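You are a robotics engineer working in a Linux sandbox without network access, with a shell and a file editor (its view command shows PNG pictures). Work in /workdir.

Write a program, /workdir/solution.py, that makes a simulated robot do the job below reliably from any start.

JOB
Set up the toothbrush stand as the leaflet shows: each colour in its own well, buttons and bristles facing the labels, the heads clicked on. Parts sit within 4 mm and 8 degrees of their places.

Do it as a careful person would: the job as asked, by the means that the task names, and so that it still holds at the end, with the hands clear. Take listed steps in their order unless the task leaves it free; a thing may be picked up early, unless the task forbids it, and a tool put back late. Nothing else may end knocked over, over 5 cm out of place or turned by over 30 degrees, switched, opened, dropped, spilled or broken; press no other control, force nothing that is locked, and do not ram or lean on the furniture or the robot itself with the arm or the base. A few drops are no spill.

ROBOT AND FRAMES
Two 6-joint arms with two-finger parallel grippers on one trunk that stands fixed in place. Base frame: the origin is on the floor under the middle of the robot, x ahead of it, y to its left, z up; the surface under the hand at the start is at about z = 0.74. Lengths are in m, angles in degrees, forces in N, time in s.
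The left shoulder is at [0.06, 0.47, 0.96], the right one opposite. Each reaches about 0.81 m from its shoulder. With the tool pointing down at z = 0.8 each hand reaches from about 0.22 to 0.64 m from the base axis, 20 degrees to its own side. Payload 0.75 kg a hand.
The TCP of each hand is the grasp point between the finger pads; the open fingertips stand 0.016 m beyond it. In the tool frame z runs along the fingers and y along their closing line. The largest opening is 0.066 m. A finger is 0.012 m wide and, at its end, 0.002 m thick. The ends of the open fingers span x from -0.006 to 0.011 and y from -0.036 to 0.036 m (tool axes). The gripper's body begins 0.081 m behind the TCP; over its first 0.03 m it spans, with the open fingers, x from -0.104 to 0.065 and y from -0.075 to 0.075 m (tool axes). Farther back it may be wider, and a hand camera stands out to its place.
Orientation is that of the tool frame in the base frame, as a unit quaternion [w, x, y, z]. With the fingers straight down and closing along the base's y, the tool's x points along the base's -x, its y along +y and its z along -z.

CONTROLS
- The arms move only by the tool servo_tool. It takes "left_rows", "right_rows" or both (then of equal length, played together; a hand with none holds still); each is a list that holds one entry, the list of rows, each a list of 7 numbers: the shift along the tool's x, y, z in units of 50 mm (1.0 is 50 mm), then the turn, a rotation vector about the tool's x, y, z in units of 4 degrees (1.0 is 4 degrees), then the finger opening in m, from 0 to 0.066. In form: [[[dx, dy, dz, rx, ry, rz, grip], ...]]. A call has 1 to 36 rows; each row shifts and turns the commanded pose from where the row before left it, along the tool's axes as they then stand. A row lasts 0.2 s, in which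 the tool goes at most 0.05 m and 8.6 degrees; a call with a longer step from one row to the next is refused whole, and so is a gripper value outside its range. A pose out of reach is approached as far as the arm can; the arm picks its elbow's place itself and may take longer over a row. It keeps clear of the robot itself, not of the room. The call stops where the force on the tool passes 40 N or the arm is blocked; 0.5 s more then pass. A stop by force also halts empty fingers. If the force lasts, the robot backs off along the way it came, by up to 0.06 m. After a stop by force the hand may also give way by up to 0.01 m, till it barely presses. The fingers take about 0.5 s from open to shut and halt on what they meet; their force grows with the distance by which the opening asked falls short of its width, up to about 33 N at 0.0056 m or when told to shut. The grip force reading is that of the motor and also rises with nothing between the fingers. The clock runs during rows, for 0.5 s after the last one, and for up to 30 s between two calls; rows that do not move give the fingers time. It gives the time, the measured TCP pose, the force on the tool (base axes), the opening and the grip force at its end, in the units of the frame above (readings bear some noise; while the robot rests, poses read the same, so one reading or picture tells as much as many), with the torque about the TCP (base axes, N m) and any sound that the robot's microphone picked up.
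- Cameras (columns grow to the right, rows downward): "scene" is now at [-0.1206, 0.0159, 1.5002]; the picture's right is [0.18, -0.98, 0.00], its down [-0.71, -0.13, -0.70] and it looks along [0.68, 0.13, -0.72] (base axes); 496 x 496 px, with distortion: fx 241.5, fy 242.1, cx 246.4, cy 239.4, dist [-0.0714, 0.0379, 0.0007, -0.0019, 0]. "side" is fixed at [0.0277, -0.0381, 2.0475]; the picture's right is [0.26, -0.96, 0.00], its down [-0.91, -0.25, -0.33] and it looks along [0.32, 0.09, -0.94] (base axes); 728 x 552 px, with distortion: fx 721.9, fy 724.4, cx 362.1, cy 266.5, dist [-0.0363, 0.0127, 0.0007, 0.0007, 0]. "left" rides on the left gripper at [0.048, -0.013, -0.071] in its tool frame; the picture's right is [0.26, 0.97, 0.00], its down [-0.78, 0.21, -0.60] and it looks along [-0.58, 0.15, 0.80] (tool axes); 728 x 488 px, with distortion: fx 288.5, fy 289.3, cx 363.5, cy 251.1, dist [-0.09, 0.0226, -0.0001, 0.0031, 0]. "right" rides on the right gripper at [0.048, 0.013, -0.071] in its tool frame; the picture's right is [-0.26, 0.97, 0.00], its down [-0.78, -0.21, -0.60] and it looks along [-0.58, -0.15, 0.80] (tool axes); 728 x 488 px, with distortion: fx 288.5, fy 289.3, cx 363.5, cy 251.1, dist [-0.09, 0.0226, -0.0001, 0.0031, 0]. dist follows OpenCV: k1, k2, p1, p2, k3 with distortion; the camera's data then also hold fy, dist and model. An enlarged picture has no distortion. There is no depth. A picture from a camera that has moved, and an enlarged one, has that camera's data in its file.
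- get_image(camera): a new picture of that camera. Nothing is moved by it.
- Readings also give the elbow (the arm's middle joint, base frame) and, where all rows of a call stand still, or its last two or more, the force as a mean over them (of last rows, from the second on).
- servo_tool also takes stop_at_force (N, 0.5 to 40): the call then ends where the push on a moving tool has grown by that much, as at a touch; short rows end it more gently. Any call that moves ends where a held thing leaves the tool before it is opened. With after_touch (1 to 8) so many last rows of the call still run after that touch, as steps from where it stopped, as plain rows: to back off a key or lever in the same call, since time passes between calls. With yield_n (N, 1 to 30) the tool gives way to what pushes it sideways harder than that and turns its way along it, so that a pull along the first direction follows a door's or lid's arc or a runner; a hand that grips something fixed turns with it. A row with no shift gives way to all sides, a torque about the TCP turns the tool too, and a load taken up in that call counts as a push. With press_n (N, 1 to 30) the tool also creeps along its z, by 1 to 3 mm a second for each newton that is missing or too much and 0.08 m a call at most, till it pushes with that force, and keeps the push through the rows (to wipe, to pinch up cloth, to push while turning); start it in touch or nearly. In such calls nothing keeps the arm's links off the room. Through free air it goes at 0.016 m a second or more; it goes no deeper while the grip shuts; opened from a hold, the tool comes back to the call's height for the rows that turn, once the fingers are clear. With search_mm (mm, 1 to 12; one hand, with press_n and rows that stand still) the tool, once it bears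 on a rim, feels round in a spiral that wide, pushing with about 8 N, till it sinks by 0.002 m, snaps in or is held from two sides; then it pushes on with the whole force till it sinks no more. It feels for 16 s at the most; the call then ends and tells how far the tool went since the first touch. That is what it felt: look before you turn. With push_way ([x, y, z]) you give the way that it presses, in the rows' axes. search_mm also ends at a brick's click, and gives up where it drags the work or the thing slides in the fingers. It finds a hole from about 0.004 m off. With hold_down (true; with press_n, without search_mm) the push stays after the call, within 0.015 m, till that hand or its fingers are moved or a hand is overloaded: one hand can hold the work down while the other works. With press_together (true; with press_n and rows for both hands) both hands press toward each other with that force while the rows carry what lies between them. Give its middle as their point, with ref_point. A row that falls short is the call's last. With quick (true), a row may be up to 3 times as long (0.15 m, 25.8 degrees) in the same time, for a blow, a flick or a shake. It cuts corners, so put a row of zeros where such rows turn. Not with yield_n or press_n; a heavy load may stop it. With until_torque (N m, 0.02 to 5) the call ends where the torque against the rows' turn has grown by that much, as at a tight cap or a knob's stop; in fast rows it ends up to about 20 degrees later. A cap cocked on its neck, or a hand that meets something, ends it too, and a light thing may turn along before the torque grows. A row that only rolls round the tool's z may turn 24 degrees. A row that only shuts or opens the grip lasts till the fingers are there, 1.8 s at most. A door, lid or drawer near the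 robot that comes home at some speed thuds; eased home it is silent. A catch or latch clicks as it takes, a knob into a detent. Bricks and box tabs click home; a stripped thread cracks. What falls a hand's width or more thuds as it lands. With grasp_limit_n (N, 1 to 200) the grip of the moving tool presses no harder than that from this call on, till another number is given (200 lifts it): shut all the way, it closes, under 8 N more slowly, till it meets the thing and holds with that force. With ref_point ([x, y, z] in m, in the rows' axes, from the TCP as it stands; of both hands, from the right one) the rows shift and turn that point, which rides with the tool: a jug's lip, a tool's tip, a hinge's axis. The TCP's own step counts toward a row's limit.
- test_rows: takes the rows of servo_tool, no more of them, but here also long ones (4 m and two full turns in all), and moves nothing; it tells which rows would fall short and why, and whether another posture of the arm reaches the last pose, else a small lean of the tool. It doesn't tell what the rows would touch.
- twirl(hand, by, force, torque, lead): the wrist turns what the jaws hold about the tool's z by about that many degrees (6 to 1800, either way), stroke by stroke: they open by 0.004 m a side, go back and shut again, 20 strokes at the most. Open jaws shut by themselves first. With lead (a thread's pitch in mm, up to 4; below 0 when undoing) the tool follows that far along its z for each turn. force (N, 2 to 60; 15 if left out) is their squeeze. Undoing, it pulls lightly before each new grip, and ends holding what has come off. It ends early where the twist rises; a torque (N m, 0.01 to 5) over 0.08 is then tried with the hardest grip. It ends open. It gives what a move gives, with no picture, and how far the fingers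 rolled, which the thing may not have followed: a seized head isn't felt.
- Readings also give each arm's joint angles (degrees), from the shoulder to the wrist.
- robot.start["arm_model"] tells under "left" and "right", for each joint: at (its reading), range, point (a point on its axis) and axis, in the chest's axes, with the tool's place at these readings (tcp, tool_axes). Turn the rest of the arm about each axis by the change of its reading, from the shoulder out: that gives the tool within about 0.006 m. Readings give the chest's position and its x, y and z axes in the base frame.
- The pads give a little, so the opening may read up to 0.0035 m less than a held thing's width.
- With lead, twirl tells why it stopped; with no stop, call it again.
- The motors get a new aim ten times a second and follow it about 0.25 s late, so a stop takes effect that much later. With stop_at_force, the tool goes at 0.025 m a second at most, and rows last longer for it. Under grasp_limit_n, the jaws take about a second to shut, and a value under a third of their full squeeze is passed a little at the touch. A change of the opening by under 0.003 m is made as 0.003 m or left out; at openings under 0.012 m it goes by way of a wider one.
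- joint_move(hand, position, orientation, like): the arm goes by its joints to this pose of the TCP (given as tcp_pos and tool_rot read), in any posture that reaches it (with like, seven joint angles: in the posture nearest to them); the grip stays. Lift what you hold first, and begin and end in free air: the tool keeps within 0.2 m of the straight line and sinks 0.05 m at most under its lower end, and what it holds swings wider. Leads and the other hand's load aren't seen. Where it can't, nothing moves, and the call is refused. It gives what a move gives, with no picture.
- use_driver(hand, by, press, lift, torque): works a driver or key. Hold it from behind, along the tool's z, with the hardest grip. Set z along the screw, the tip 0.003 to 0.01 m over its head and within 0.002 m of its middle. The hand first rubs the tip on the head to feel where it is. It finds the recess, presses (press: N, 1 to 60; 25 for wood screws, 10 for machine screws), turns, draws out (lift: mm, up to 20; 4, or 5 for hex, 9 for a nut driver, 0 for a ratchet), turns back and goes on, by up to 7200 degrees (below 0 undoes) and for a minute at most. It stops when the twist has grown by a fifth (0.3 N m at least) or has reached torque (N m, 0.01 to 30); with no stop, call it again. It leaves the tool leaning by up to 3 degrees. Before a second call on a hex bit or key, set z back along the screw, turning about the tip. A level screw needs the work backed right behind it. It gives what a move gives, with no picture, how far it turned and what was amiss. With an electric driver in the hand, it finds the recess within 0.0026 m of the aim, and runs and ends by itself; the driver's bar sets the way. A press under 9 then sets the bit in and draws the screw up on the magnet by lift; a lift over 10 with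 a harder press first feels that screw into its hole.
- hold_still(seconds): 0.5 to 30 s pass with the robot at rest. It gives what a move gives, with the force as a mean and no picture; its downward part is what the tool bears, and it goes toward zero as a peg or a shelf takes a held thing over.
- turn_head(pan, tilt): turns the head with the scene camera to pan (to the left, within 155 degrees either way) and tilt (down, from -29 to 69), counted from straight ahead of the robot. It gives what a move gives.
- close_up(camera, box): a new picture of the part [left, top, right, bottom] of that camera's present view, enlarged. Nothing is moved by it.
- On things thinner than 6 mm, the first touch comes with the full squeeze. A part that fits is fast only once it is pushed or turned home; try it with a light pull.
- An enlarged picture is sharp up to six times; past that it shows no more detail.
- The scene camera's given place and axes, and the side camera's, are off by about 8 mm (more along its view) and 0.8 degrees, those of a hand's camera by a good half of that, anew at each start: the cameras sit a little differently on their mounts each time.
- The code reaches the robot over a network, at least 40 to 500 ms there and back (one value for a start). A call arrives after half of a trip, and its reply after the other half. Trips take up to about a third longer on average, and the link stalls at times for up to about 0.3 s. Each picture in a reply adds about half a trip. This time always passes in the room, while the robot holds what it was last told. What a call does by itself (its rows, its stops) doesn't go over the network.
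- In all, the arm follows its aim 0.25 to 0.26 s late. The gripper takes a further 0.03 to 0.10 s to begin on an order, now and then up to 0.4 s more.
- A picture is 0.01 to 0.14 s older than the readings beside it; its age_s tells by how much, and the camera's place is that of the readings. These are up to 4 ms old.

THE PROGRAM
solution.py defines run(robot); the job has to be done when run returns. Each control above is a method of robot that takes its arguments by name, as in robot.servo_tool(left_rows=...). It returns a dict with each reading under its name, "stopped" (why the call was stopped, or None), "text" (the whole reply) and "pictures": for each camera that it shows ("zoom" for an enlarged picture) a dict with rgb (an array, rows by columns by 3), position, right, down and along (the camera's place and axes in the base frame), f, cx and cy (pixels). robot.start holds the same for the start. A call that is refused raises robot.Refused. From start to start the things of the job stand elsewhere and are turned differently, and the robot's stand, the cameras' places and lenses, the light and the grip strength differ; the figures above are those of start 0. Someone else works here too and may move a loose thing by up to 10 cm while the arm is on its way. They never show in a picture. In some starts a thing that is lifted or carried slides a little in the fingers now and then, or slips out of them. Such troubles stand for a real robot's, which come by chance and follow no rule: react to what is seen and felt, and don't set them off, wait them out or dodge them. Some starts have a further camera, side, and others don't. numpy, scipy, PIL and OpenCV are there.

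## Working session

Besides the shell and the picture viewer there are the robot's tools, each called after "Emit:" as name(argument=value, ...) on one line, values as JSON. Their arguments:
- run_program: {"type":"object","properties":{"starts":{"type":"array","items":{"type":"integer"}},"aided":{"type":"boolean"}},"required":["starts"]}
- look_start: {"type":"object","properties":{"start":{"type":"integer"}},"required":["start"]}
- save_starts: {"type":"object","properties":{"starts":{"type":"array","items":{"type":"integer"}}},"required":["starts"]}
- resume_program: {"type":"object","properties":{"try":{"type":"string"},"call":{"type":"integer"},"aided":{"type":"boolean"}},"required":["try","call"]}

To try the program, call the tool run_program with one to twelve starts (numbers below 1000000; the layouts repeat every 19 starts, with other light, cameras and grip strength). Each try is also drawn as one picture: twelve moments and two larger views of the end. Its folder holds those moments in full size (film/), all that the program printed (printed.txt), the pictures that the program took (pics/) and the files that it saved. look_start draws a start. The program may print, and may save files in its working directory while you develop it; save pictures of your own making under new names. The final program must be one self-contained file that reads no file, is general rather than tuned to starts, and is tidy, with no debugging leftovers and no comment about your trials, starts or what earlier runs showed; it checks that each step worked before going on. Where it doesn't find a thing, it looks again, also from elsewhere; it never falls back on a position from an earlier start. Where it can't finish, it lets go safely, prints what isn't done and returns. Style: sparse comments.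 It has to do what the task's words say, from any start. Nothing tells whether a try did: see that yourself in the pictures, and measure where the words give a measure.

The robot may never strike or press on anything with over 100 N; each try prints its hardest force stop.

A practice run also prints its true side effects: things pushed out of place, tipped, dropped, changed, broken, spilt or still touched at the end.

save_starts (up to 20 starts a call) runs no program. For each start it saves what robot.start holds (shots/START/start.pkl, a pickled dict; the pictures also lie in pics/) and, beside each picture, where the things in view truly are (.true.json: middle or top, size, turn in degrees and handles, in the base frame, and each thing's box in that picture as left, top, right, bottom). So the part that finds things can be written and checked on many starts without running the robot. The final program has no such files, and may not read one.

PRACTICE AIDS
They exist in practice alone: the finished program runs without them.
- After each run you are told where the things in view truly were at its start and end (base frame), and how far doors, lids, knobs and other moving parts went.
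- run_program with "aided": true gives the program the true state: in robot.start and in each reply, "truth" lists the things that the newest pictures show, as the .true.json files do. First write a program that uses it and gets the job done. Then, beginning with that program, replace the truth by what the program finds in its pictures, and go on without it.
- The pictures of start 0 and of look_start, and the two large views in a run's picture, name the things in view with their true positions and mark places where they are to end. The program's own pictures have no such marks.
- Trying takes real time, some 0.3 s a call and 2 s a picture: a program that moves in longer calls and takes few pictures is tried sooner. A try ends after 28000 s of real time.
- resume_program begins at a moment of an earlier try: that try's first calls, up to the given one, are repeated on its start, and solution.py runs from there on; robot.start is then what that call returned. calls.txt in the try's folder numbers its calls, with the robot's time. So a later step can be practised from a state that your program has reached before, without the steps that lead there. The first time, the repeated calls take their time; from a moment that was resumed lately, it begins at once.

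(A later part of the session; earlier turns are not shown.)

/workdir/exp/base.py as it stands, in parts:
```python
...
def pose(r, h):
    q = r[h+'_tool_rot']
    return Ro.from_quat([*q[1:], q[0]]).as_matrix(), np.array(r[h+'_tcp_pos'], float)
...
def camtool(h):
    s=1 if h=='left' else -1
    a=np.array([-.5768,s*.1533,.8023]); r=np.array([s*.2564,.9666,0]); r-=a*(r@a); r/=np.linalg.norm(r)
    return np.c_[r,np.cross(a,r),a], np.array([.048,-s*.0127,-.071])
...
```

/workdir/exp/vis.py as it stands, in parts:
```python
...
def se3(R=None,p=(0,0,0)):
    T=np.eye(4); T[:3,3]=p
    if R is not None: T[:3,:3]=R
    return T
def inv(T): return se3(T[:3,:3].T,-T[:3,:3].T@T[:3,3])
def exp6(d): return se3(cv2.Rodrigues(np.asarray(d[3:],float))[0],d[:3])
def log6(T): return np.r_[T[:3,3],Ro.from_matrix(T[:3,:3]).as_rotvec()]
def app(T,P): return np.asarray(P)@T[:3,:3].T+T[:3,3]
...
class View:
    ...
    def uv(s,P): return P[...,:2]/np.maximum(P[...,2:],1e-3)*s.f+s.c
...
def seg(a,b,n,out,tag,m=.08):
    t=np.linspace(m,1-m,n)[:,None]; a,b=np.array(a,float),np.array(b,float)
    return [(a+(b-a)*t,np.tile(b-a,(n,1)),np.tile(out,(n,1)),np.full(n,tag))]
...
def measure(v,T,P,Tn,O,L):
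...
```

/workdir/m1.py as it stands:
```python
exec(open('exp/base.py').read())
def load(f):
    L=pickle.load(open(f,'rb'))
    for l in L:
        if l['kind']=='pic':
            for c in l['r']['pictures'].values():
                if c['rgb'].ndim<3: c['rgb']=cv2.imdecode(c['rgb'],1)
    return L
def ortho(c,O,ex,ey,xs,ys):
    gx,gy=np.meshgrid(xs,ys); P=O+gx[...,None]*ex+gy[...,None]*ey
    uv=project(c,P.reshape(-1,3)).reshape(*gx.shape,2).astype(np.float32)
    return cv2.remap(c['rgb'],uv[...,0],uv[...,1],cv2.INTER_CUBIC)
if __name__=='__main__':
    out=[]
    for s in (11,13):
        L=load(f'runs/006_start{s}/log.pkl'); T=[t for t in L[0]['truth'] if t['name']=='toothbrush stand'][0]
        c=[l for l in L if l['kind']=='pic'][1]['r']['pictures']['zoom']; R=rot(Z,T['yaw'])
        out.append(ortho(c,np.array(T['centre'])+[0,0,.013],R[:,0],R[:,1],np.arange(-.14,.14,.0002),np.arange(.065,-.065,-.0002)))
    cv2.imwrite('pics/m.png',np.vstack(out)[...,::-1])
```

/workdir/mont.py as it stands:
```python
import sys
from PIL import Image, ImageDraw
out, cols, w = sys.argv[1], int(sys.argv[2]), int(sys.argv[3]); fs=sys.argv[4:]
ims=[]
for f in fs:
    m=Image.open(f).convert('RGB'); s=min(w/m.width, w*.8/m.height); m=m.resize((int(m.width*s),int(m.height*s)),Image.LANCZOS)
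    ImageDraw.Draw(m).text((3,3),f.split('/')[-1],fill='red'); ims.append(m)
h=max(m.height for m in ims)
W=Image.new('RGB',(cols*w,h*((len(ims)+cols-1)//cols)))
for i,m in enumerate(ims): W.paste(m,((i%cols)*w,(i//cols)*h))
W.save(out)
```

Emit:
run_program(starts=[0])

```text
start 0: the program ran to its end; ended at 56 s after 56 calls; force stops 0; side effects: none; picture: runs/007_start0/film.png
truly, at the start (base frame, m): toothbrush stand middle [0.361, 0.069, 0.753], turned -67.0 degrees; pink brush handle middle [0.576, 0.253, 0.831], turned -60.0 degrees; pink ring middle [0.482, 0.138, 0.744], turned -134.0 degrees; brush hood middle [0.602, -0.142, 0.785], turned -1.0 degrees; blue brush handle middle [0.357, 0.442, 0.831], turned -138.0 degrees; blue ring middle [0.511, 0.052, 0.744], turned 4.0 degrees; brush hood middle [0.443, -0.1, 0.785], turned -41.0 degrees; green brush handle middle [0.364, 0.325, 0.831], turned -55.0 degrees; green ring middle [0.508, 0.189, 0.744], turned -84.0 degrees; brush hood middle [0.513, -0.231, 0.785], turned -9.0 degrees; sand timer middle [0.486, -0.011, 0.781], turned 127.0 degrees; brush head middle [0.308, -0.129, 0.786], turned -68.0 degrees; brush head middle [0.325, -0.171, 0.786], turned -68.0 degrees; brush head middle [0.341, -0.213, 0.786], turned -68.0 degrees; peg block middle [0.326, -0.171, 0.75], turned -68.0 degrees; toothbrush stand leaflet middle [0.744, 0.161, 0.873], turned -93.0 degrees
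truly, at the end (base frame, m): toothbrush stand middle [0.361, 0.069, 0.753], turned -67.0 degrees; pink brush handle middle [0.576, 0.253, 0.831], turned -60.0 degrees; pink ring middle [0.482, 0.138, 0.744], turned -134.0 degrees; brush hood middle [0.602, -0.142, 0.785], turned -1.0 degrees; blue brush handle middle [0.357, 0.442, 0.831], turned -138.0 degrees; blue ring middle [0.511, 0.052, 0.744], turned 4.0 degrees; brush hood middle [0.443, -0.1, 0.785], turned -41.0 degrees; green brush handle middle [0.364, 0.325, 0.831], turned -55.0 degrees; green ring middle [0.508, 0.189, 0.744], turned -84.0 degrees; brush hood middle [0.513, -0.231, 0.785], turned -9.0 degrees; sand timer middle [0.486, -0.011, 0.781], turned 127.0 degrees; brush head middle [0.308, -0.129, 0.786], turned -68.0 degrees; brush head middle [0.325, -0.171, 0.786], turned -68.0 degrees; brush head middle [0.341, -0.213, 0.786], turned -68.0 degrees; toothbrush stand leaflet middle [0.744, 0.161, 0.873], turned -93.0 degrees
g [-0.2   1.12  0.18] F [-1.9, 0.4, -5.5] w 0.035 0.1 None []
fing left t 18.1 cmd [0.4292 0.5315 1.3312] err mm [ 0.6  0.4 -9.1] deg [-0.2   1.12  0.18] F [0.8, 1.5, -1.0] w 0.0201 0.1 None []
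fing left t 20.2 cmd [0.4292 0.5315 1.3312] err mm [ 0.5  0.4 -9. ] deg [-0.1   0.97  0.26] F [0.4, 0.6, -1.3] w 0.0079 0.1 None []
fing left t 22.4 cmd [0.4292 0.5315 1.3312] err mm [ 0.4  0.4 -8.9] deg [-0.11  0.96  0.1 ] F [0.2, 0.9, -1.4] w 0.066 0.0 None []
jm 24.5 [ 0.28  1.53 -0.47 -0.2   0.92  0.18] ['time_s: 24.5']
 right 25.7 q [ -6.  -28.7 129.9   0.9  27.9   5.4] dq [ 0.18 -0.37 -0.27 -0.7   0.22  0.68] mm [-0.7 -0.2  3.7] [0.9, -0.6, 4.5] None 
 right 26.9 q [ -9.  -31.7 126.9  -2.1  24.9   2.4] dq [ 0.38  1.53  0.63 -0.4   0.82  0.58] mm [  1.3   2.1 -17.6] [3.1, 0.6, -7.8] None 
 right 28.3 q [-12.  -34.7 123.9  -5.1  21.9  -0.6] dq [ 0.48  1.33  0.83 -0.8   0.52  0.88] mm [  3.2   1.6 -16.9] [2.1, 1.6, -7.3] None 
 right 29.4 q [ -9.  -31.7 126.9  -2.1  24.9   2.4] dq [-0.12 -0.27  0.13 -0.1  -0.18 -0.02] mm [-1.2 -1.2  1.7] [0.3, 0.1, 5.7] None 
 right 31.6 q [ -9.  -31.7 101.9  -2.1  24.9   2.4] dq [-0.02 -0.07  1.23 -0.4   0.22  0.38] mm [  0.4  -0.9 -10.4] [-8.4, 0.2, -10.4] None 
fing right t 33.3 cmd [ 0.4292 -0.5315  1.3312] err mm [ 0.1 -0.7 -7.9] deg [ 0.19  0.96 -0.18] F [-7.8, 2.4, -9.9] w 0.066 0.1 None []
fing right t 35.3 cmd [ 0.4292 -0.5315  1.3312] err mm [ 0.2 -0.7 -6.9] deg [ 0.17  0.8  -0.19] F [-5.1, 0.2, -3.8] w 0.0502 0.1 None []
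fing right t 37.3 cmd [ 0.4292 -0.5315  1.3312] err mm [ 0.3 -0.7 -6.7] deg [ 0.18  0.88 -0.19] F [-7.3, 1.4, -11.7] w 0.035 0.0 None []
fing right t 39.4 cmd [ 0.4292 -0.5315  1.3312] err mm [ 0.5 -0.7 -5.4] deg [ 0.15  0.55 -0.18] F [-3.2, 0.3, -0.9] w 0.0201 0.1 None []
fing right t 41.4 cmd [ 0.4292 -0.5315  1.3312] err mm [ 0.6 -0.7 -5.2] deg [ 0.07  0.56 -0.1 ] F [-5.3, 1.9, -8.9] w 0.0079 0.0 None []
fing right t 43.6 cmd [ 0.4292 -0.5315  1.3312] err mm [ 0.6 -0.7 -5. ] deg [ 0.16  0.64 -0.19] F [-4.3, 1.0, -3.3] w 0.066 0.1 None []
 left 47.7 q [-55.9   6.   94.   60.4  55.6 -81.2] dq [ 0.35  0.16  1.03 -0.66 -0.35  0.33] mm [-0.7  2.9 -9.6] [-6.9, 11.4, -4.9] None 
[ 0.3261 -0.1655  1.1359]
 right 52.6 q [  24.4  -15.   123.4   89.9   56.9 -105.5] dq [-0.1  -0.17 -0.23 -0.71 -0.62  0.43] mm [ 2.2 -1.7  0.5] [1.2, 0.5, 7.0] None 
[ 0.373  -0.1006  1.2313]
 right 55.7 q [ 31.9   4.1  71.2  51.1  72.1 -60.3] dq [-0.24 -0.07  1.19 -0.09 -0.39 -0.25] mm [ 1.7 -1.9 -6.5] [-13.8, -8.6, -11.9] None
```

```bash
cd /workdir/runs/007_start0/pics; ls *.png | tr '\n' ' '; F=($(ls *zoom.png)); python3 /workdir/mont.py /workdir/pics/m.png 3 660 ${F[0]} ${F[1]} ${F[4]} ${F[5]} ${F[8]} ${F[9]} ${F[12]} ${F[24]} ${F[25]}
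```

```text
000_left.png 000_right.png 000_scene.png 000_side.png 011_zoom.png 012_zoom.png 014_zoom.png 015_zoom.png 017_zoom.png 018_zoom.png 021_zoom.png 022_zoom.png 024_zoom.png 025_zoom.png 027_zoom.png 028_zoom.png 038_zoom.png 039_zoom.png 041_zoom.png 042_zoom.png 045_zoom.png 046_zoom.png 048_zoom.png 049_zoom.png 051_zoom.png 052_zoom.png 055_zoom.png 056_zoom.png 060_right.png 061_zoom.png 063_right.png 064_zoom.png 
```

View /workdir/pics/m.png

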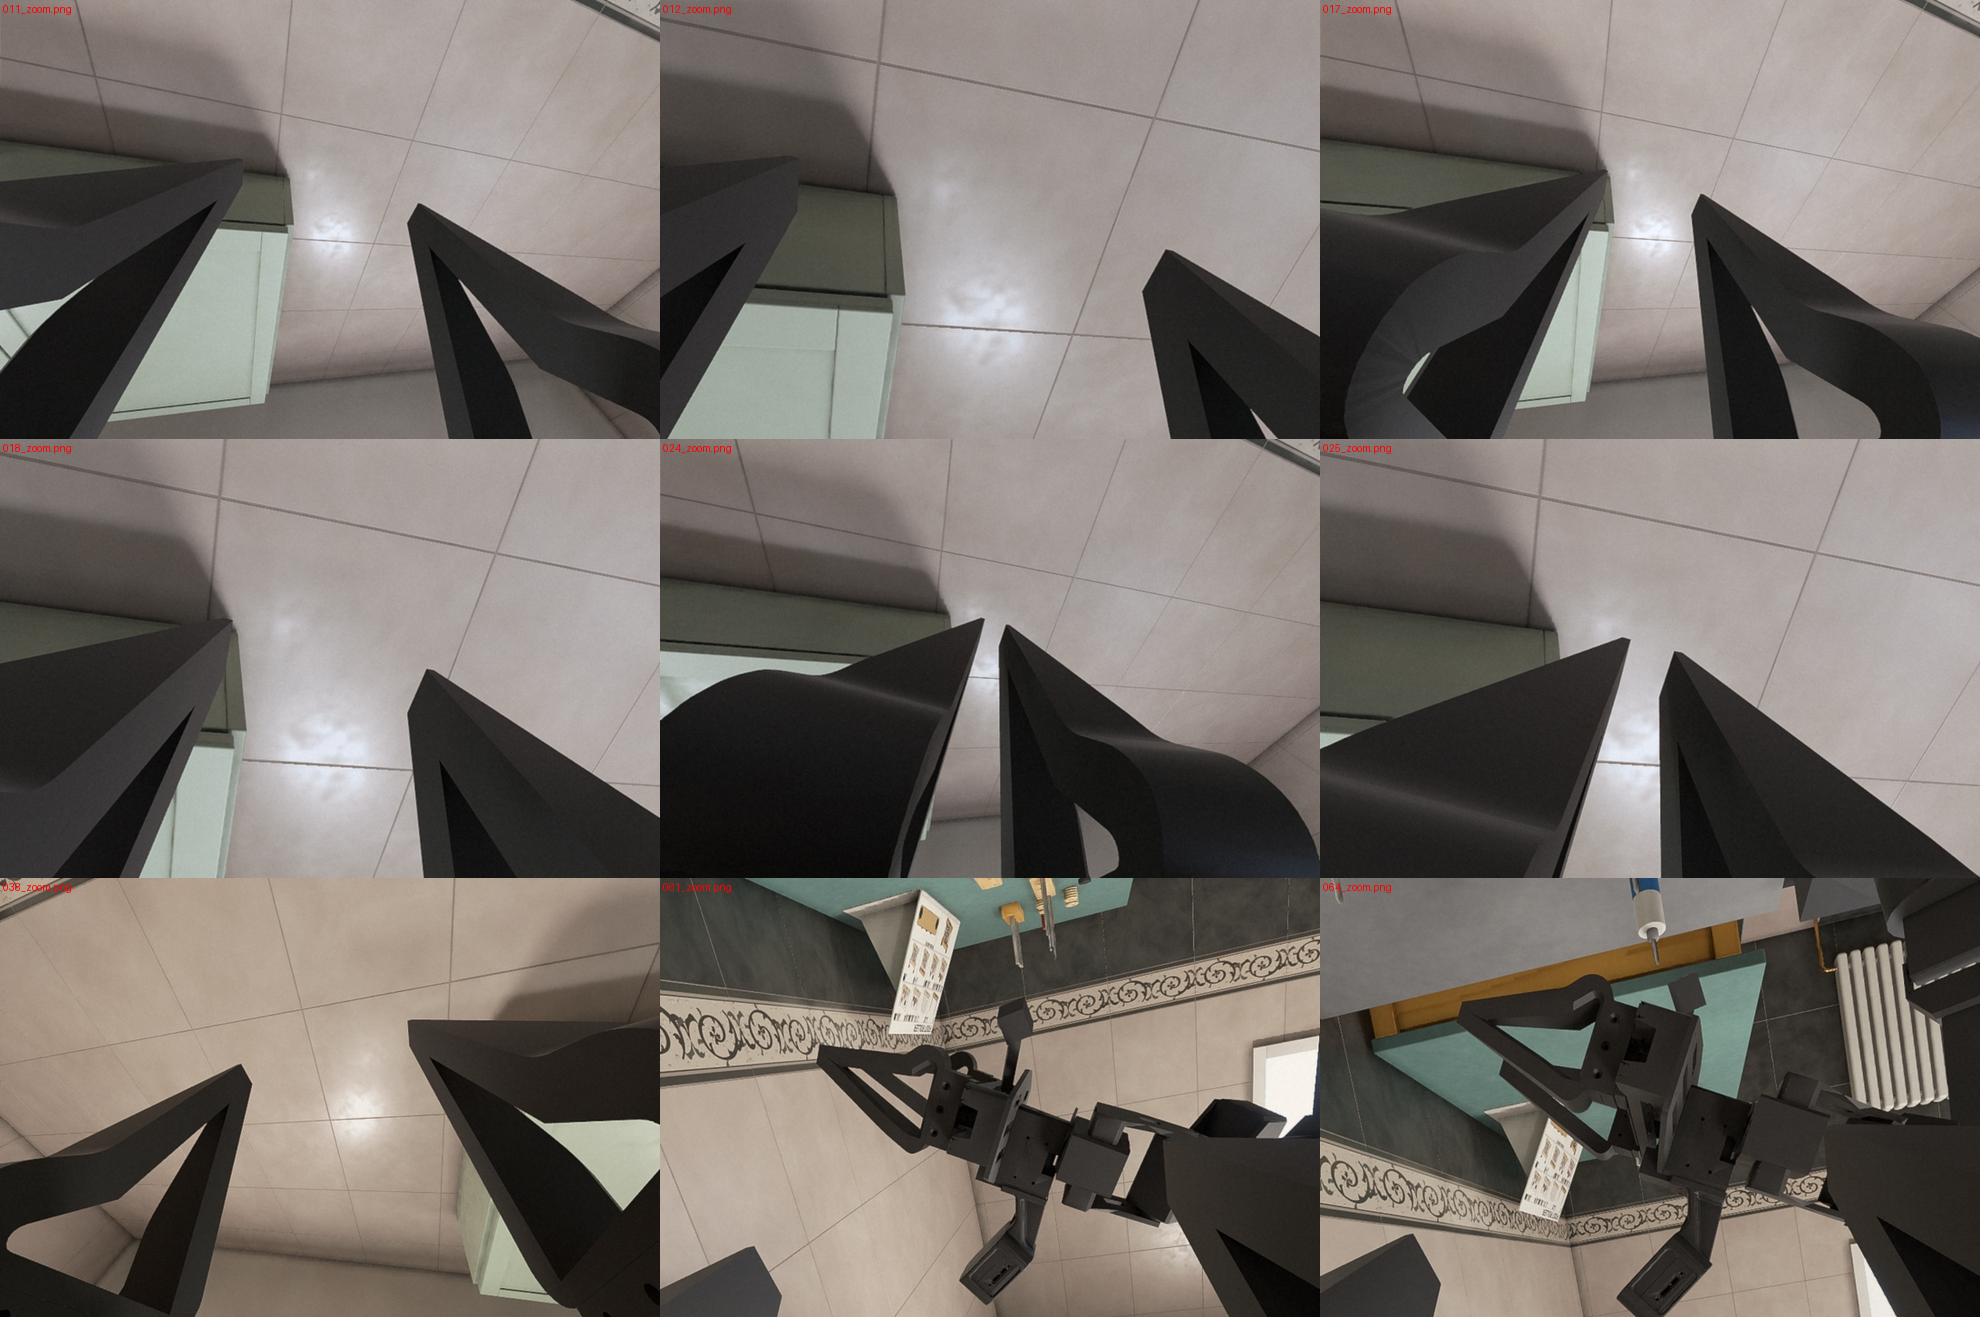

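```bash
cd /workdir; cat > m4.py <<'EOF'
from m1 import *
exec(open('exp/vis.py').read())
from scipy.optimize import least_squares
L=load('runs/007_start0/log.pkl'); D=[]
for i,l in enumerate(L):
    if l['kind']=='pic' and l['tag']=='tips':
        m=L[i-2]; v=View(l['r']['pictures']['zoom']); D.append((m['h'],m['r'][m['h']+'_gripper_width'],v))
        R,p=pose(m['r'],m['h']); C,c=camtool(m['h']); print(m['h'],D[-1][1],log6(inv(se3(C,c))@inv(se3(R,p))@v.T)*1e3,v.f,v.c)
# silhouette corner points from dark mask
W=[]
for h,w,v in D:
    g=v.img.max(2); sat=(v.img[...,1]-v.img[...,2]); m=((g<75)&(sat<6)).astype(np.uint8); m=cv2.morphologyEx(m,cv2.MORPH_OPEN,np.ones((3,3)))
    im=v.rgb.copy()
    for c in cv2.findContours(m,cv2.RETR_EXTERNAL,cv2.CHAIN_APPROX_NONE)[0]:
        if cv2.contourArea(c)<3000: continue
        a=cv2.approxPolyDP(c,2.,True)[:,0]; print(h,w,a.tolist()) if h=='right' else 0; cv2.polylines(im,[a],True,(0,255,0))
pickle.dump(D,open('fing.pkl','wb'))
EOF
python3 m4.py
```

```text
left 0.066 [ 0.3038 -0.0776  0.2676  0.5848 -2.6235 -1.2518] 553.7 [363.7 327.6]
left 0.0502 [ 0.1219 -0.4254  0.5033 -0.4139  0.1892 -0.9903] 553.7 [363.7 327.6]
left 0.035 [ 0.2881 -0.4053  0.5043 -0.6764 -1.646  -0.5789] 553.7 [363.7 327.6]
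left 0.0201 [ 0.3825 -0.3934  0.5348 -0.9109 -1.9256 -0.5291] 553.7 [363.7 327.6]
left 0.0079 [ 0.3813 -0.2538  0.5749  2.169  -1.9076 -1.787 ] 553.7 [363.7 327.6]
left 0.066 [ 0.0524  0.0988  0.817   0.7916  0.3363 -0.0332] 553.7 [363.7 327.6]
right 0.066 [-0.5486  0.0378 -0.5025 -0.443   0.3044 -1.1034] 553.7 [363.7 327.6]
right 0.0502 [-0.5867  0.0254 -0.6428 -1.0057  1.1361 -1.3928] 553.7 [363.7 327.6]
right 0.035 [-0.7316 -0.0303 -0.6972 -0.0966  0.6424 -1.1829] 553.7 [363.7 327.6]
right 0.0201 [-0.5814 -0.0567 -0.6672 -0.08    1.0267 -1.5345] 553.7 [363.7 327.6]
right 0.0079 [-0.406   0.0601 -0.7008 -0.1031 -1.0189 -1.2008] 553.7 [363.7 327.6]
right 0.066 [-0.5859 -0.0955 -0.621  -1.3797  1.2427 -1.0146] 553.7 [363.7 327.6]
right 0.066 [[147, 238], [133, 244], [123, 253], [0, 331], [0, 428], [67, 370], [71, 371], [66, 381], [66, 391], [62, 389], [57, 397], [59, 401], [50, 409], [51, 416], [46, 417], [48, 420], [41, 424], [33, 437], [34, 442], [30, 443], [29, 450], [18, 463], [15, 474], [23, 474], [20, 482], [14, 477], [17, 484], [31, 484], [32, 478], [34, 484], [125, 484], [171, 288], [171, 280]]
right 0.066 [[562, 146], [566, 151], [574, 153], [575, 162], [568, 169], [570, 174], [563, 179], [560, 176], [556, 182], [559, 182], [560, 186], [575, 185], [572, 174], [578, 174], [577, 179], [580, 183], [574, 188], [572, 200], [583, 208], [576, 213], [570, 207], [560, 210], [560, 216], [564, 216], [566, 220], [561, 230], [569, 225], [569, 215], [575, 215], [581, 223], [576, 224], [575, 220], [572, 220], [572, 224], [576, 225], [572, 235], [575, 235], [576, 229], [581, 229], [581, 238], [587, 239], [585, 230], [590, 237], [588, 242], [575, 244], [573, 242], [576, 239], [570, 239], [569, 242], [566, 239], [566, 242], [573, 248], [572, 253], [579, 265], [586, 266], [585, 259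], [581, 259], [580, 253], [585, 253], [590, 259], [589, 267], [594, 272], [590, 279], [589, 271], [583, 271], [583, 276], [590, 283], [593, 292], [597, 292], [595, 297], [600, 297], [599, 305], [606, 312], [616, 336], [623, 341], [620, 344], [625, 353], [631, 349], [629, 360], [634, 368], [640, 369], [636, 370], [654, 407], [658, 409], [662, 422], [668, 427], [668, 432], [673, 437], [672, 440], [696, 484], [727, 484], [727, 202], [724, 200], [727, 198], [727, 191], [714, 192], [717, 187], [713, 187], [712, 182], [704, 182], [704, 189], [701, 184], [696, 184], [694, 188], [690, 185], [694, 181], [693, 178], [685, 176], [681, 182], [674, 181], [662, 172], [654, 174], [639, 167], [622, 164], [618, 160], [609, 163], [610, 158], [600, 156], [599, 159], [590, 152], [587, 152], [583, 159], [583, 151], [580, 149], [577, 156], [574, 150]]
right 0.0502 [[190, 227], [163, 243], [108, 285], [98, 289], [50, 326], [2, 357], [0, 476], [109, 371], [112, 376], [105, 391], [102, 392], [104, 398], [98, 399], [98, 406], [92, 410], [93, 414], [88, 418], [89, 423], [85, 424], [77, 437], [77, 443], [80, 443], [81, 447], [75, 451], [71, 449], [66, 458], [67, 463], [77, 467], [77, 482], [74, 482], [73, 473], [66, 466], [65, 469], [59, 470], [52, 484], [65, 484], [64, 479], [60, 477], [65, 477], [65, 472], [70, 475], [67, 478], [70, 484], [172, 484], [211, 281], [210, 268]]
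right 0.0502 [[727, 197], [720, 197], [715, 202], [705, 202], [704, 211], [699, 204], [702, 197], [697, 197], [698, 203], [694, 207], [694, 199], [690, 195], [687, 202], [694, 212], [689, 217], [684, 217], [682, 211], [686, 208], [679, 202], [682, 208], [675, 211], [676, 219], [670, 216], [671, 211], [660, 210], [657, 214], [656, 210], [648, 210], [644, 213], [647, 204], [640, 208], [636, 206], [635, 209], [629, 207], [628, 210], [632, 212], [637, 210], [644, 213], [643, 216], [630, 216], [630, 219], [640, 220], [648, 217], [650, 212], [654, 215], [652, 220], [646, 221], [645, 231], [640, 229], [643, 226], [640, 222], [635, 225], [624, 219], [613, 221], [613, 211], [605, 208], [596, 217], [592, 214], [599, 211], [599, 208], [587, 208], [589, 216], [580, 208], [582, 216], [589, 219], [584, 229], [591, 221], [600, 220], [596, 222], [596, 230], [593, 225], [590, 229], [594, 231], [596, 238], [601, 239], [604, 251], [607, 251], [606, 246], [615, 242], [610, 239], [613, 234], [621, 241], [618, 242], [618, 246], [623, 248], [619, 254], [622, 265], [620, 270], [615, 257], [616, 250], [610, 250], [608, 256], [598, 253], [601, 252], [599, 245], [594, 246], [596, 256], [610, 264], [607, 265], [607, 269], [615, 276], [608, 283], [602, 277], [605, 272], [601, 265], [597, 266], [600, 269], [598, 272], [591, 272], [594, 277], [579, 276], [571, 265], [565, 261], [561, 262], [557, 256], [550, 255], [545, 247], [525, 234], [526, 244], [537, 262], [542, 279], [549, 285], [552, 298], [561, 311], [558, 317], [565, 319], [565, 327], [569, 329], [582, 356], [578, 362], [584, 366], [584, 371], [574, 372], [584, 376], [585, 368], [588, 368], [594, 381], [593, 386], [598, 388], [599, 395], [607, 406], [601, 411], [608, 407], [606, 417], [609, 421], [615, 422], [615, 431], [625, 440], [623, 444],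 [614, 444], [613, 447], [623, 446], [624, 449], [620, 453], [626, 453], [627, 449], [629, 451], [630, 463], [623, 464], [623, 467], [628, 468], [632, 463], [641, 477], [638, 481], [642, 484], [727, 484], [726, 264], [720, 264], [727, 261], [727, 257], [723, 256], [727, 253], [727, 238], [713, 242], [712, 246], [691, 252], [684, 250], [683, 255], [678, 247], [679, 241], [686, 237], [693, 244], [695, 241], [690, 240], [691, 236], [705, 241], [705, 234], [698, 238], [693, 232], [695, 229], [701, 231], [703, 228], [709, 228], [711, 234], [714, 234], [720, 228], [726, 228]]
right 0.035 [[230, 217], [223, 219], [202, 238], [187, 247], [66, 346], [55, 351], [50, 359], [44, 361], [23, 381], [0, 394], [0, 484], [51, 484], [146, 378], [149, 383], [143, 394], [145, 397], [140, 399], [136, 407], [142, 411], [134, 411], [117, 447], [122, 446], [125, 449], [115, 449], [114, 455], [110, 457], [112, 463], [108, 464], [103, 472], [105, 477], [99, 478], [97, 484], [117, 484], [118, 481], [125, 484], [125, 479], [131, 484], [219, 483], [250, 272], [250, 261]]
right 0.035 [[472, 253], [530, 401], [546, 435], [547, 444], [555, 458], [554, 462], [557, 464], [563, 484], [727, 484], [727, 452], [724, 450], [727, 449], [727, 437], [724, 436], [727, 434], [727, 222], [719, 226], [718, 233], [714, 227], [714, 233], [709, 230], [703, 231], [688, 240], [667, 236], [672, 242], [668, 244], [666, 240], [642, 241], [644, 235], [667, 228], [655, 225], [660, 224], [660, 217], [657, 216], [662, 212], [662, 222], [668, 223], [669, 227], [676, 222], [677, 226], [680, 226], [683, 222], [691, 223], [697, 220], [699, 205], [704, 208], [704, 219], [707, 214], [711, 215], [717, 210], [726, 212], [727, 202], [720, 208], [718, 203], [727, 197], [725, 188], [713, 188], [711, 192], [710, 189], [703, 189], [700, 186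], [697, 189], [693, 186], [692, 190], [685, 189], [686, 195], [683, 196], [680, 184], [670, 184], [672, 194], [681, 198], [679, 204], [677, 198], [665, 197], [668, 196], [668, 191], [665, 190], [664, 184], [660, 186], [658, 182], [653, 188], [644, 184], [640, 186], [638, 182], [634, 182], [632, 187], [635, 190], [629, 191], [631, 198], [625, 194], [626, 189], [622, 191], [621, 187], [615, 184], [608, 193], [614, 195], [616, 189], [622, 193], [620, 200], [614, 198], [621, 208], [619, 222], [607, 221], [612, 207], [608, 205], [610, 202], [606, 201], [604, 190], [601, 190], [598, 196], [598, 190], [595, 190], [593, 197], [601, 200], [603, 195], [604, 201], [607, 202], [606, 215], [600, 214], [604, 211], [604, 204], [600, 210], [596, 209], [596, 213], [604, 218], [600, 228], [594, 225], [597, 217], [592, 217], [589, 221], [592, 225], [584, 228], [582, 234], [575, 235], [572, 229], [580, 231], [578, 225], [587, 223], [586, 219], [580, 221], [580, 213], [571, 213], [564, 219], [558, 214], [555, 223], [554, 219], [544, 218], [542, 223], [531, 225], [542, 228], [546, 224], [551, 228], [549, 235], [549, 229], [544, 229], [544, 240], [537, 241], [541, 238], [540, 232], [537, 232], [531, 237], [530, 242], [540, 248], [541, 242], [553, 240], [551, 246], [544, 246], [544, 251], [548, 248], [553, 253], [543, 254], [543, 259], [547, 262], [546, 257], [549, 256], [549, 261], [552, 261], [554, 266], [561, 265], [568, 279], [579, 282], [584, 288], [582, 297], [576, 285], [571, 284], [575, 297], [578, 298], [575, 302], [581, 298], [583, 300], [581, 308], [573, 313], [573, 318], [578, 316], [584, 320], [586, 315], [592, 327], [592, 334], [597, 328], [603, 330], [604, 327], [607, 330], [607, 320], [617, 321], [619, 329], [616, 333], [612, 331], [611, 346], [614, 348], [619, 346], [615, 336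], [617, 332], [622, 331], [621, 322], [631, 328], [628, 334], [635, 339], [631, 340], [634, 344], [627, 346], [622, 342], [623, 349], [615, 350], [613, 357], [607, 350], [607, 340], [604, 340], [603, 346], [600, 343], [595, 344], [599, 341], [598, 336], [592, 337], [593, 346], [588, 349], [591, 353], [583, 356], [582, 353], [589, 345], [582, 345], [583, 352], [579, 355], [587, 359], [590, 372], [594, 371], [598, 375], [592, 382], [588, 382], [594, 385], [591, 388], [600, 385], [604, 387], [605, 392], [606, 385], [600, 382], [605, 374], [606, 382], [613, 386], [611, 394], [623, 407], [630, 401], [631, 393], [636, 391], [643, 394], [642, 401], [645, 403], [644, 408], [647, 409], [647, 421], [633, 420], [627, 416], [621, 418], [615, 415], [613, 405], [598, 402], [595, 398], [598, 394], [590, 394], [585, 389], [584, 382], [577, 381], [578, 377], [573, 374], [573, 370], [567, 369], [563, 360], [557, 356], [529, 317], [523, 314], [523, 310], [514, 302], [513, 297], [507, 294], [476, 253]]
right 0.0201 [[459, 370], [462, 378], [458, 380], [462, 401], [489, 484], [550, 484], [540, 459], [497, 434], [467, 368]]
right 0.0201 [[727, 218], [724, 218], [725, 224], [720, 220], [709, 222], [708, 227], [693, 233], [689, 226], [683, 231], [688, 234], [685, 241], [684, 236], [676, 237], [679, 231], [675, 231], [670, 243], [667, 240], [664, 243], [661, 237], [658, 237], [658, 241], [652, 246], [650, 244], [654, 243], [654, 239], [651, 238], [650, 243], [646, 246], [638, 245], [638, 250], [634, 251], [629, 249], [632, 245], [626, 242], [624, 249], [621, 246], [620, 249], [615, 247], [615, 252], [610, 250], [608, 258], [604, 250], [599, 261], [596, 260], [596, 251], [593, 250], [590, 260], [583, 257], [583, 262], [577, 260], [572, 270], [564, 261], [558, 261], [554, 264], [555, 269], [547,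 268], [546, 272], [544, 268], [539, 267], [541, 274], [526, 270], [524, 278], [521, 276], [512, 283], [506, 277], [502, 280], [507, 290], [506, 296], [511, 298], [524, 323], [525, 335], [543, 372], [556, 410], [555, 414], [564, 434], [563, 438], [568, 446], [577, 484], [727, 484]]
right 0.0201 [[272, 208], [265, 210], [261, 217], [253, 220], [248, 228], [237, 235], [131, 335], [122, 339], [117, 347], [104, 355], [104, 358], [80, 379], [53, 391], [0, 391], [0, 484], [116, 484], [168, 412], [179, 400], [187, 396], [192, 399], [185, 401], [184, 408], [180, 408], [184, 412], [183, 416], [176, 415], [175, 423], [172, 424], [174, 429], [169, 433], [173, 437], [164, 441], [177, 441], [177, 434], [184, 435], [185, 445], [179, 455], [176, 450], [166, 452], [169, 447], [163, 446], [160, 454], [165, 452], [166, 455], [160, 459], [164, 464], [170, 465], [163, 467], [155, 462], [152, 468], [157, 467], [158, 472], [152, 473], [147, 484], [159, 484], [160, 481], [164, 482], [161, 484], [168, 484], [168, 477], [174, 476], [174, 469], [171, 468], [172, 471], [167, 475], [158, 474], [178, 464], [182, 468], [178, 470], [181, 478], [176, 484], [250, 484], [251, 479], [253, 484], [269, 484], [270, 470], [269, 465], [265, 463], [270, 462], [271, 457], [265, 456], [270, 454], [274, 428], [271, 424], [275, 422], [284, 322], [282, 317], [285, 315], [283, 308], [286, 304], [290, 256]]
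right 0.0079 [[727, 215], [722, 214], [726, 217], [724, 221], [722, 218], [718, 221], [713, 219], [713, 224], [706, 227], [706, 222], [710, 222], [710, 219], [705, 217], [700, 218], [699, 227], [692, 223], [691, 230], [674, 230], [671, 227], [670, 232], [673, 230], [678, 234], [675, 237], [663, 234], [658, 237], [658, 242], [653, 239], [654, 236], [649, 235], [644, 243], [643, 239], [638, 238], [634, 244], [632, 239], [629, 242], [625, 236], [623, 239], [629, 245], [621, 252], [614, 250], [613, 243], [605, 251], [596, 251], [595, 248], [589, 251], [586, 248], [593, 257], [591, 261], [586, 259], [587, 254], [574, 252], [579, 260], [568, 259], [567, 262], [566, 258], [559, 257], [554, 260], [552, 266], [551, 261], [547, 262], [546, 266], [539, 261], [542, 266], [536, 267], [534, 271], [532, 264], [523, 264], [525, 272], [514, 270], [494, 282], [489, 279], [489, 274], [486, 274], [484, 279], [481, 278], [472, 287], [464, 289], [464, 283], [460, 283], [460, 290], [452, 290], [451, 298], [449, 293], [438, 291], [434, 296], [433, 293], [427, 296], [424, 291], [421, 300], [418, 296], [417, 301], [410, 299], [414, 305], [401, 305], [400, 313], [395, 305], [390, 311], [377, 305], [377, 335], [384, 352], [384, 362], [389, 363], [388, 379], [415, 484], [727, 484]]
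right 0.0079 [[307, 200], [304, 199], [301, 206], [284, 217], [276, 229], [271, 230], [267, 239], [226, 282], [220, 285], [204, 305], [199, 306], [200, 310], [163, 348], [158, 348], [159, 352], [155, 359], [149, 360], [145, 366], [126, 375], [37, 373], [1, 385], [0, 484], [173, 484], [186, 462], [198, 453], [199, 459], [204, 457], [210, 461], [209, 465], [197, 462], [201, 473], [197, 476], [198, 483], [216, 484], [217, 481], [227, 484], [299, 484], [302, 481], [309, 484], [309, 476], [305, 475], [310, 473], [307, 468], [310, 467], [308, 462], [311, 461], [311, 454], [307, 453], [311, 449], [308, 449], [307, 445], [308, 441], [312, 440], [311, 430], [308, 430], [305, 436], [302, 431], [306, 429], [306, 421], [310, 427], [313, 426], [315, 377], [310, 375], [316, 374], [317, 309], [320, 302], [317, 295], [320, 294], [318, 288], [321, 279], [318, 277], [322, 266], [322, 246], [316, 228], [309, 226], [312, 216], [309, 215], [309, 209], [305, 209]]
right 0.066 [[147, 239], [130, 246], [117, 257], [0, 331], [0, 428], [65, 371], [71, 373], [67, 380], [69, 383], [63, 387], [55, 401], [56, 409], [54, 411], [51, 408], [52, 411], [48, 413], [50, 420], [42, 423], [34, 435], [35, 440], [31, 441], [12, 478], [15, 477], [18, 481], [17, 484], [32, 484], [34, 479], [35, 484], [125, 484], [172, 284]]
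right 0.066 [[553, 154], [558, 155], [559, 159], [566, 156], [569, 161], [567, 166], [579, 170], [582, 164], [586, 164], [587, 159], [589, 168], [593, 169], [584, 172], [581, 181], [580, 177], [575, 179], [570, 172], [565, 174], [564, 189], [568, 190], [569, 194], [574, 193], [575, 198], [580, 201], [570, 202], [570, 206], [566, 206], [566, 211], [587, 213], [584, 210], [589, 208], [592, 212], [591, 218], [587, 221], [574, 215], [576, 219], [572, 223], [568, 222], [567, 217], [570, 213], [559, 216], [560, 227], [566, 224], [571, 230], [574, 228], [575, 233], [578, 233], [577, 225], [583, 224], [587, 228], [580, 232], [582, 239], [574, 239], [568, 235], [567, 238], [570, 240], [567, 245], [580, 243], [576, 251], [583, 253], [586, 244], [588, 247], [597, 248], [598, 253], [602, 254], [602, 260], [607, 263], [605, 267], [611, 269], [611, 275], [608, 274], [608, 270], [602, 274], [602, 262], [599, 262], [598, 266], [595, 265], [598, 258], [595, 253], [590, 255], [595, 257], [591, 272], [588, 271], [590, 261], [573, 253], [575, 260], [580, 258], [581, 267], [586, 269], [583, 273], [588, 280], [593, 272], [593, 282], [589, 282], [591, 288], [594, 284], [598, 285], [599, 280], [602, 287], [607, 286], [608, 282], [605, 280], [608, 277], [618, 284], [615, 285], [619, 294], [617, 296], [609, 292], [610, 297], [607, 298], [604, 293], [596, 290], [601, 301], [608, 302], [607, 305], [601, 304], [612, 329], [616, 329], [615, 324], [618, 324], [622, 332], [620, 339], [623, 336], [631, 339], [629, 343], [623, 341], [620, 344], [629, 350], [628, 358], [641, 374], [640, 380], [652, 396], [656, 411], [660, 416], [669, 413], [663, 418], [663, 423], [681, 455], [686, 456], [684, 460], [688, 470], [698, 476], [693, 477], [696, 484], [727, 484], [727, 236], [724, 228], [727, 227], [727, 193],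 [721, 192], [720, 196], [715, 188], [712, 188], [715, 191], [711, 192], [708, 182], [700, 188], [696, 184], [691, 186], [690, 183], [673, 181], [670, 176], [654, 176], [653, 172], [648, 173], [646, 170], [643, 170], [643, 175], [647, 179], [642, 181], [637, 165], [627, 166], [620, 162], [618, 168], [616, 162], [602, 158], [601, 161], [599, 158], [591, 160], [589, 154], [580, 152], [574, 161], [572, 156], [574, 152], [577, 153], [576, 150]]
```

```bash
cd /workdir; cat > m5.py <<'EOF'
from m1 import *
exec(open('exp/vis.py').read())
from scipy.optimize import least_squares
np.set_printoptions(precision=2)
D=pickle.load(open('fing.pkl','rb'))
# g: xa, xb, zt, sA, sB, t, sy, gap
def lines(g,w,eye):
    xa,xb,zt,sA,sB,t,sy,gap=g; out=[]
    for s in (-1,1):
        y=s*(w/2+gap); A=np.array([xa,y,zt]); B=np.array([xb,y,zt]); Ao=A+[0,s*t,0]
        see=(eye[1]-y)*s<0
        if see:
            out+=seg(A,B,6,-s*Y,0,.2); out+=seg(B,B+np.array([-sB,0,-1])*.04,12,-s*Y,1)
        else: out+=seg(A,A+np.array([sA,0,-1])*.04,12,-s*Y,2)
        out+=seg(Ao,Ao+np.array([sA,s*sy,-1])*.035,12,s*Y+X,3)
    return [np.concatenate(a) for a in zip(*out)]
g0=np.array([.006,-.002,.016,.3,.4,.002,.3,0])
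cam={h:se3(*camtool(h)) for h in ('left','right')}
p=np.r_[g0,np.zeros(12)]; p[8:11]=0
def camof(p,h): k=8 if h=='left' else 14; return cam[h]@exp6(p[k:k+6])
p[8:14]=[.0015,-.0024,.0067,*np.radians([-.13,-.18,-.16])]; pl=p[8:14].copy(); p0=p.copy()
for it,Lw in enumerate([60,40,25,12,6,4,4]):
    obs=[]
    for h,w,v in D:
        Tc=camof(p,h); P,Tn,O,tag=lines(p[:8],w,Tc[:3,3]); u,n,J,pr=measure(v,inv(Tc),P,Tn,O,Lw)
        lum=pr.mean(2); e=lum[:,2:]-lum[:,:-2]; idx=np.arange(len(u)); k=np.clip(e.argmax(1),1,2*Lw-1); a,b,c=e[idx,k-1],e[idx,k],e[idx,k+1]
        good=(b>8)&(u>3).all(1)&(u<[v.w-4,v.h-4]).all(1); r=k-Lw+np.clip(.5*(a-c)/np.minimum(a-2*b+c,-1e-6),-1,1)
        obs.append((h,w,v,Tc[:3,3],u+n*r[:,None],n,good,tag))
    def res(p):
        o=[]
        for h,w,v,eye,m,n,good,tag in obs:
            P=lines(p[:8],w,eye)[0]; o.append(((v.uv(app(inv(camof(p,h)),P))-m)*n).sum(1)*good)
        return np.r_[np.concatenate(o)/max(.5,Lw/8),(p[8:14]-pl)/([.0002]*3+[.001,.001,.004]),p[14:]/([.004]*3+[.005]*3),(p[:8]-g0)/[.005,.005,.005,.3,.3,.002,.3,.0003]]
    o=least_squares(res,p,loss='cauchy',x_scale=.001); p=o.x
    print(np.median(abs(o.fun)),p[:8]*1e3,p[8:]*1e3)
ims=[]
for (h,w,v,eye,m,n,good,tag) in obs:
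    im=np.clip(v.rgb*1.5,0,255).astype(np.uint8)
    for u in v.uv(app(inv(camof(p,h)),lines(p[:8],w,eye)[0])): cv2.circle(im,tuple((u*8).astype(int)),14,(0,255,0),-1,cv2.LINE_AA,3)
    ims.append(cv2.resize(im,(500,335),interpolation=cv2.INTER_AREA))
cv2.imwrite('pics/m.png',np.vstack([np.hstack([ims[i] for i in k]) for k in ((0,2,4),(6,8,10))])[...,::-1])
EOF
python3 m5.py
```

```text
Traceback (most recent call last):
  File "/workdir/m5.py", line 34, in <module>
    o=least_squares(res,p,loss='cauchy',x_scale=.001); p=o.x
  File "/workdir/m5.py", line 32, in res
    P=lines(p[:8],w,eye)[0]; o.append(((v.uv(app(inv(camof(p,h)),P))-m)*n).sum(1)*good)
                                        ~~~~~~~~~~~~~~~~~~~~~~~~~~~~^~
ValueError: operands could not be broadcast together with shapes (60,2) (54,2) 
```

View /workdir/pics/m.png

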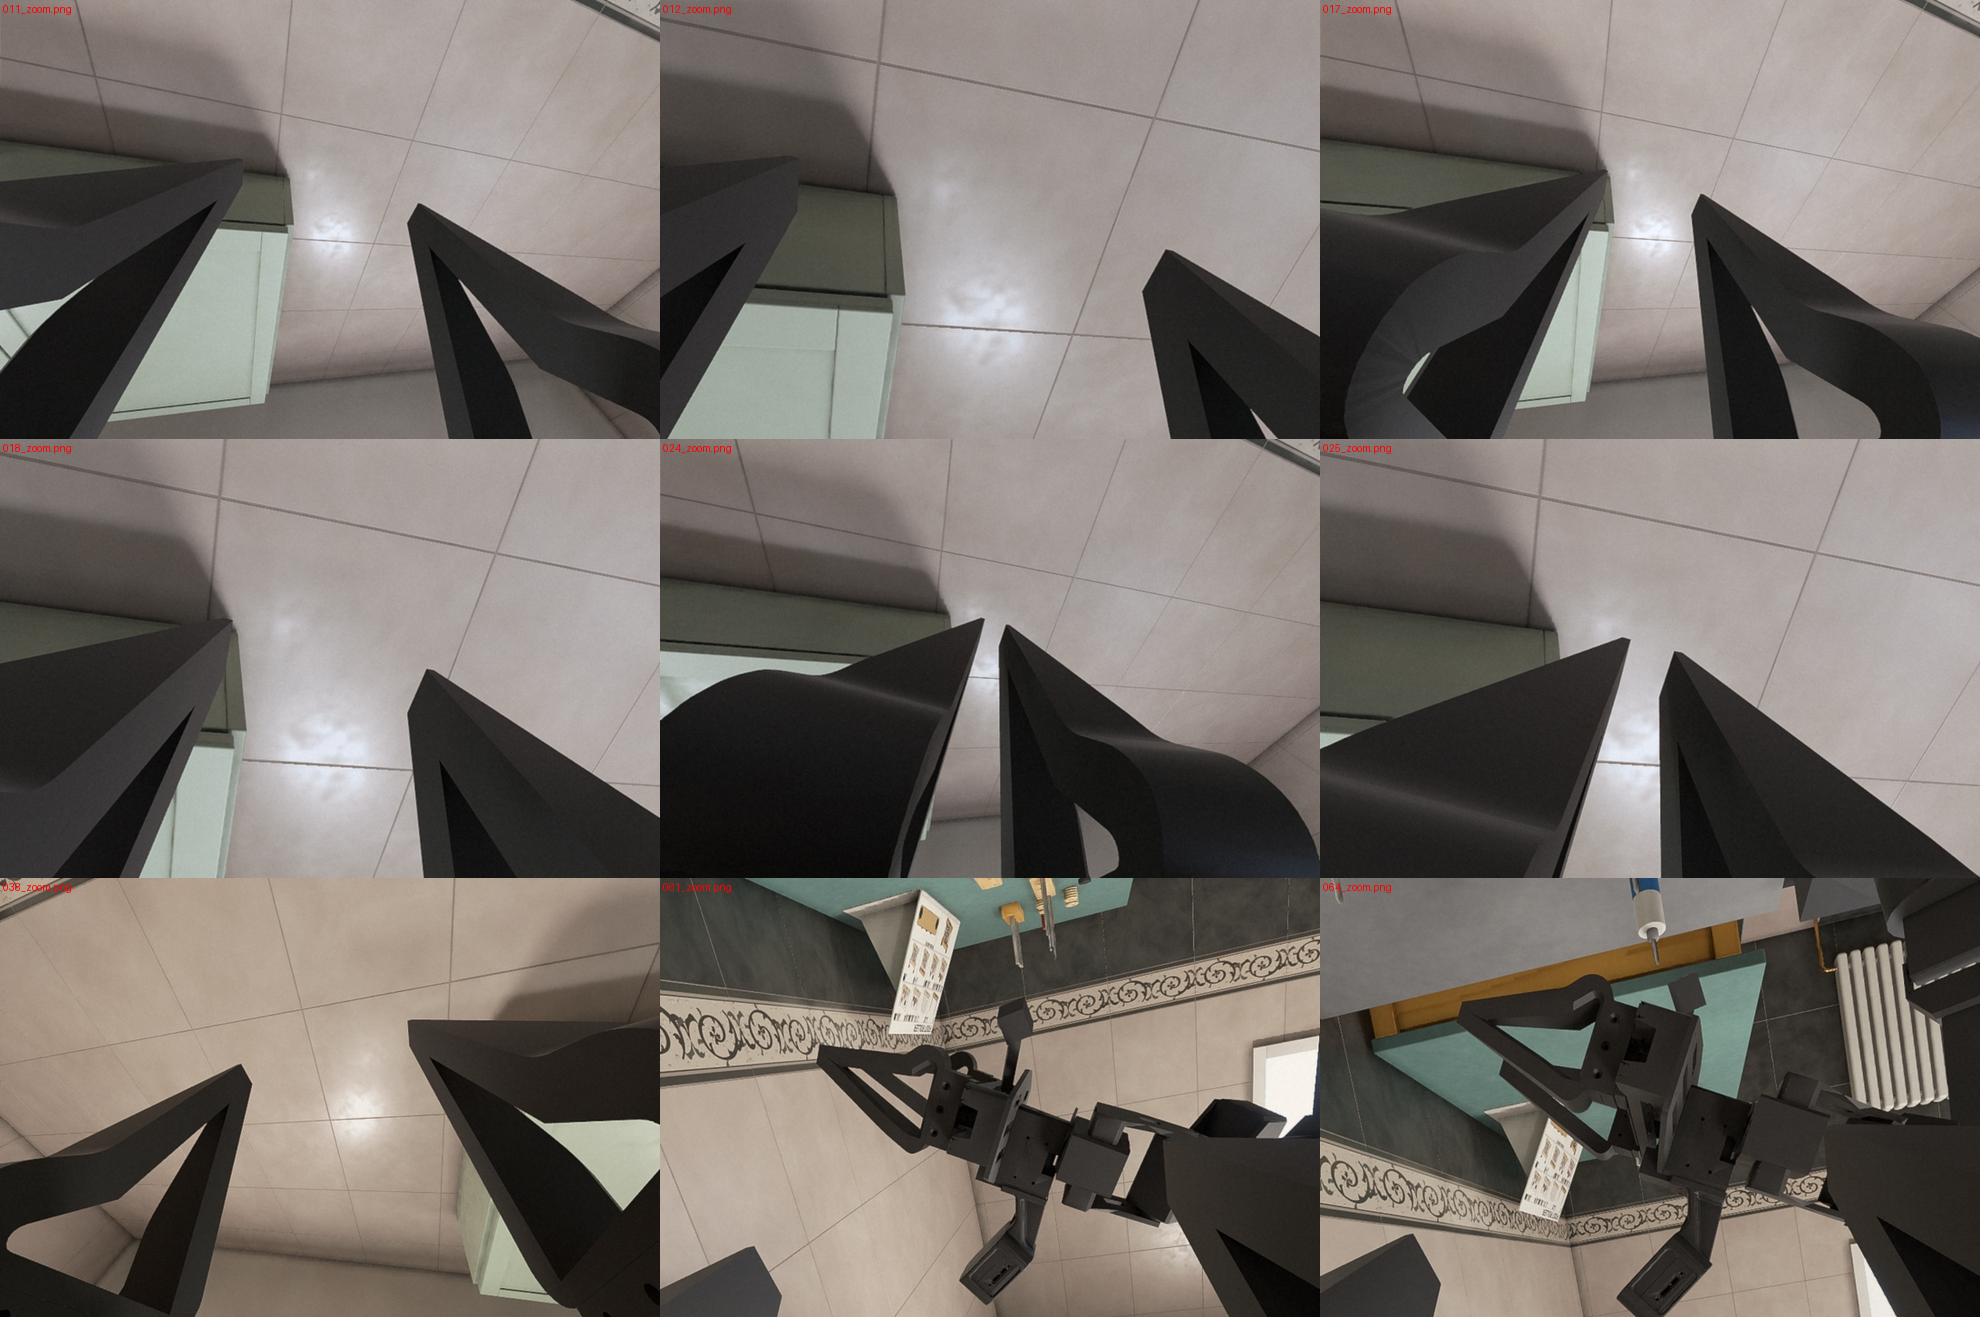

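```bash
cd /workdir; sed -i 's/see=(eye\[1\]-y)\*s<0/see=(eye[1]-s*w\/2)*s<0/' m5.py; python3 m5.py
```

```text
0.13743105397756494 [  6.42  -4.94  18.98 226.84  64.2    1.09 358.35   1.57] [ 1.91 -2.39  6.7  -2.23 -3.   -6.97 -0.08  4.51  5.14 -0.45 38.7  12.91]
0.15421346468847785 [  7.6   -3.48  17.75 207.99 133.77  -0.09 419.92   0.82] [  1.88  -2.39   6.71  -2.22  -3.07 -11.85   1.08   5.09   2.39  -1.09  24.68  10.77]
0.2000688514745039 [  7.72  -3.21  17.32 210.37 133.1    0.09 419.5    0.66] [  1.92  -2.39   6.71  -2.15  -3.18 -11.03   1.03   4.88   2.58  -2.75  24.82  10.41]
0.27737735293957955 [  7.8   -2.9   16.73 215.31 123.61   0.67 409.62   0.45] [  2.01  -2.39   6.71  -2.04  -3.75 -10.22   1.08   4.63   2.69  -5.18  23.97   9.59]
0.30577905430578933 [  7.92  -2.51  16.21 217.38 121.83   1.09 406.15   0.25] [ 2.36 -2.39  6.7  -2.1  -7.35 -9.97  1.14  4.44  2.76 -6.92 23.03  9.21]
0.3132621166022344 [  7.87  -2.54  16.32 218.14 122.41   1.06 404.62   0.28] [ 2.57 -2.4   6.7  -2.12 -9.63 -9.7   1.16  4.4   2.79 -7.25 22.96  9.26]
0.31592843952356636 [  7.87  -2.55  16.34 218.5  122.54   1.05 403.98   0.28] [  2.61  -2.4    6.7   -2.12 -10.01  -9.7    1.15   4.39   2.79  -7.37  23.     9.3 ]
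```

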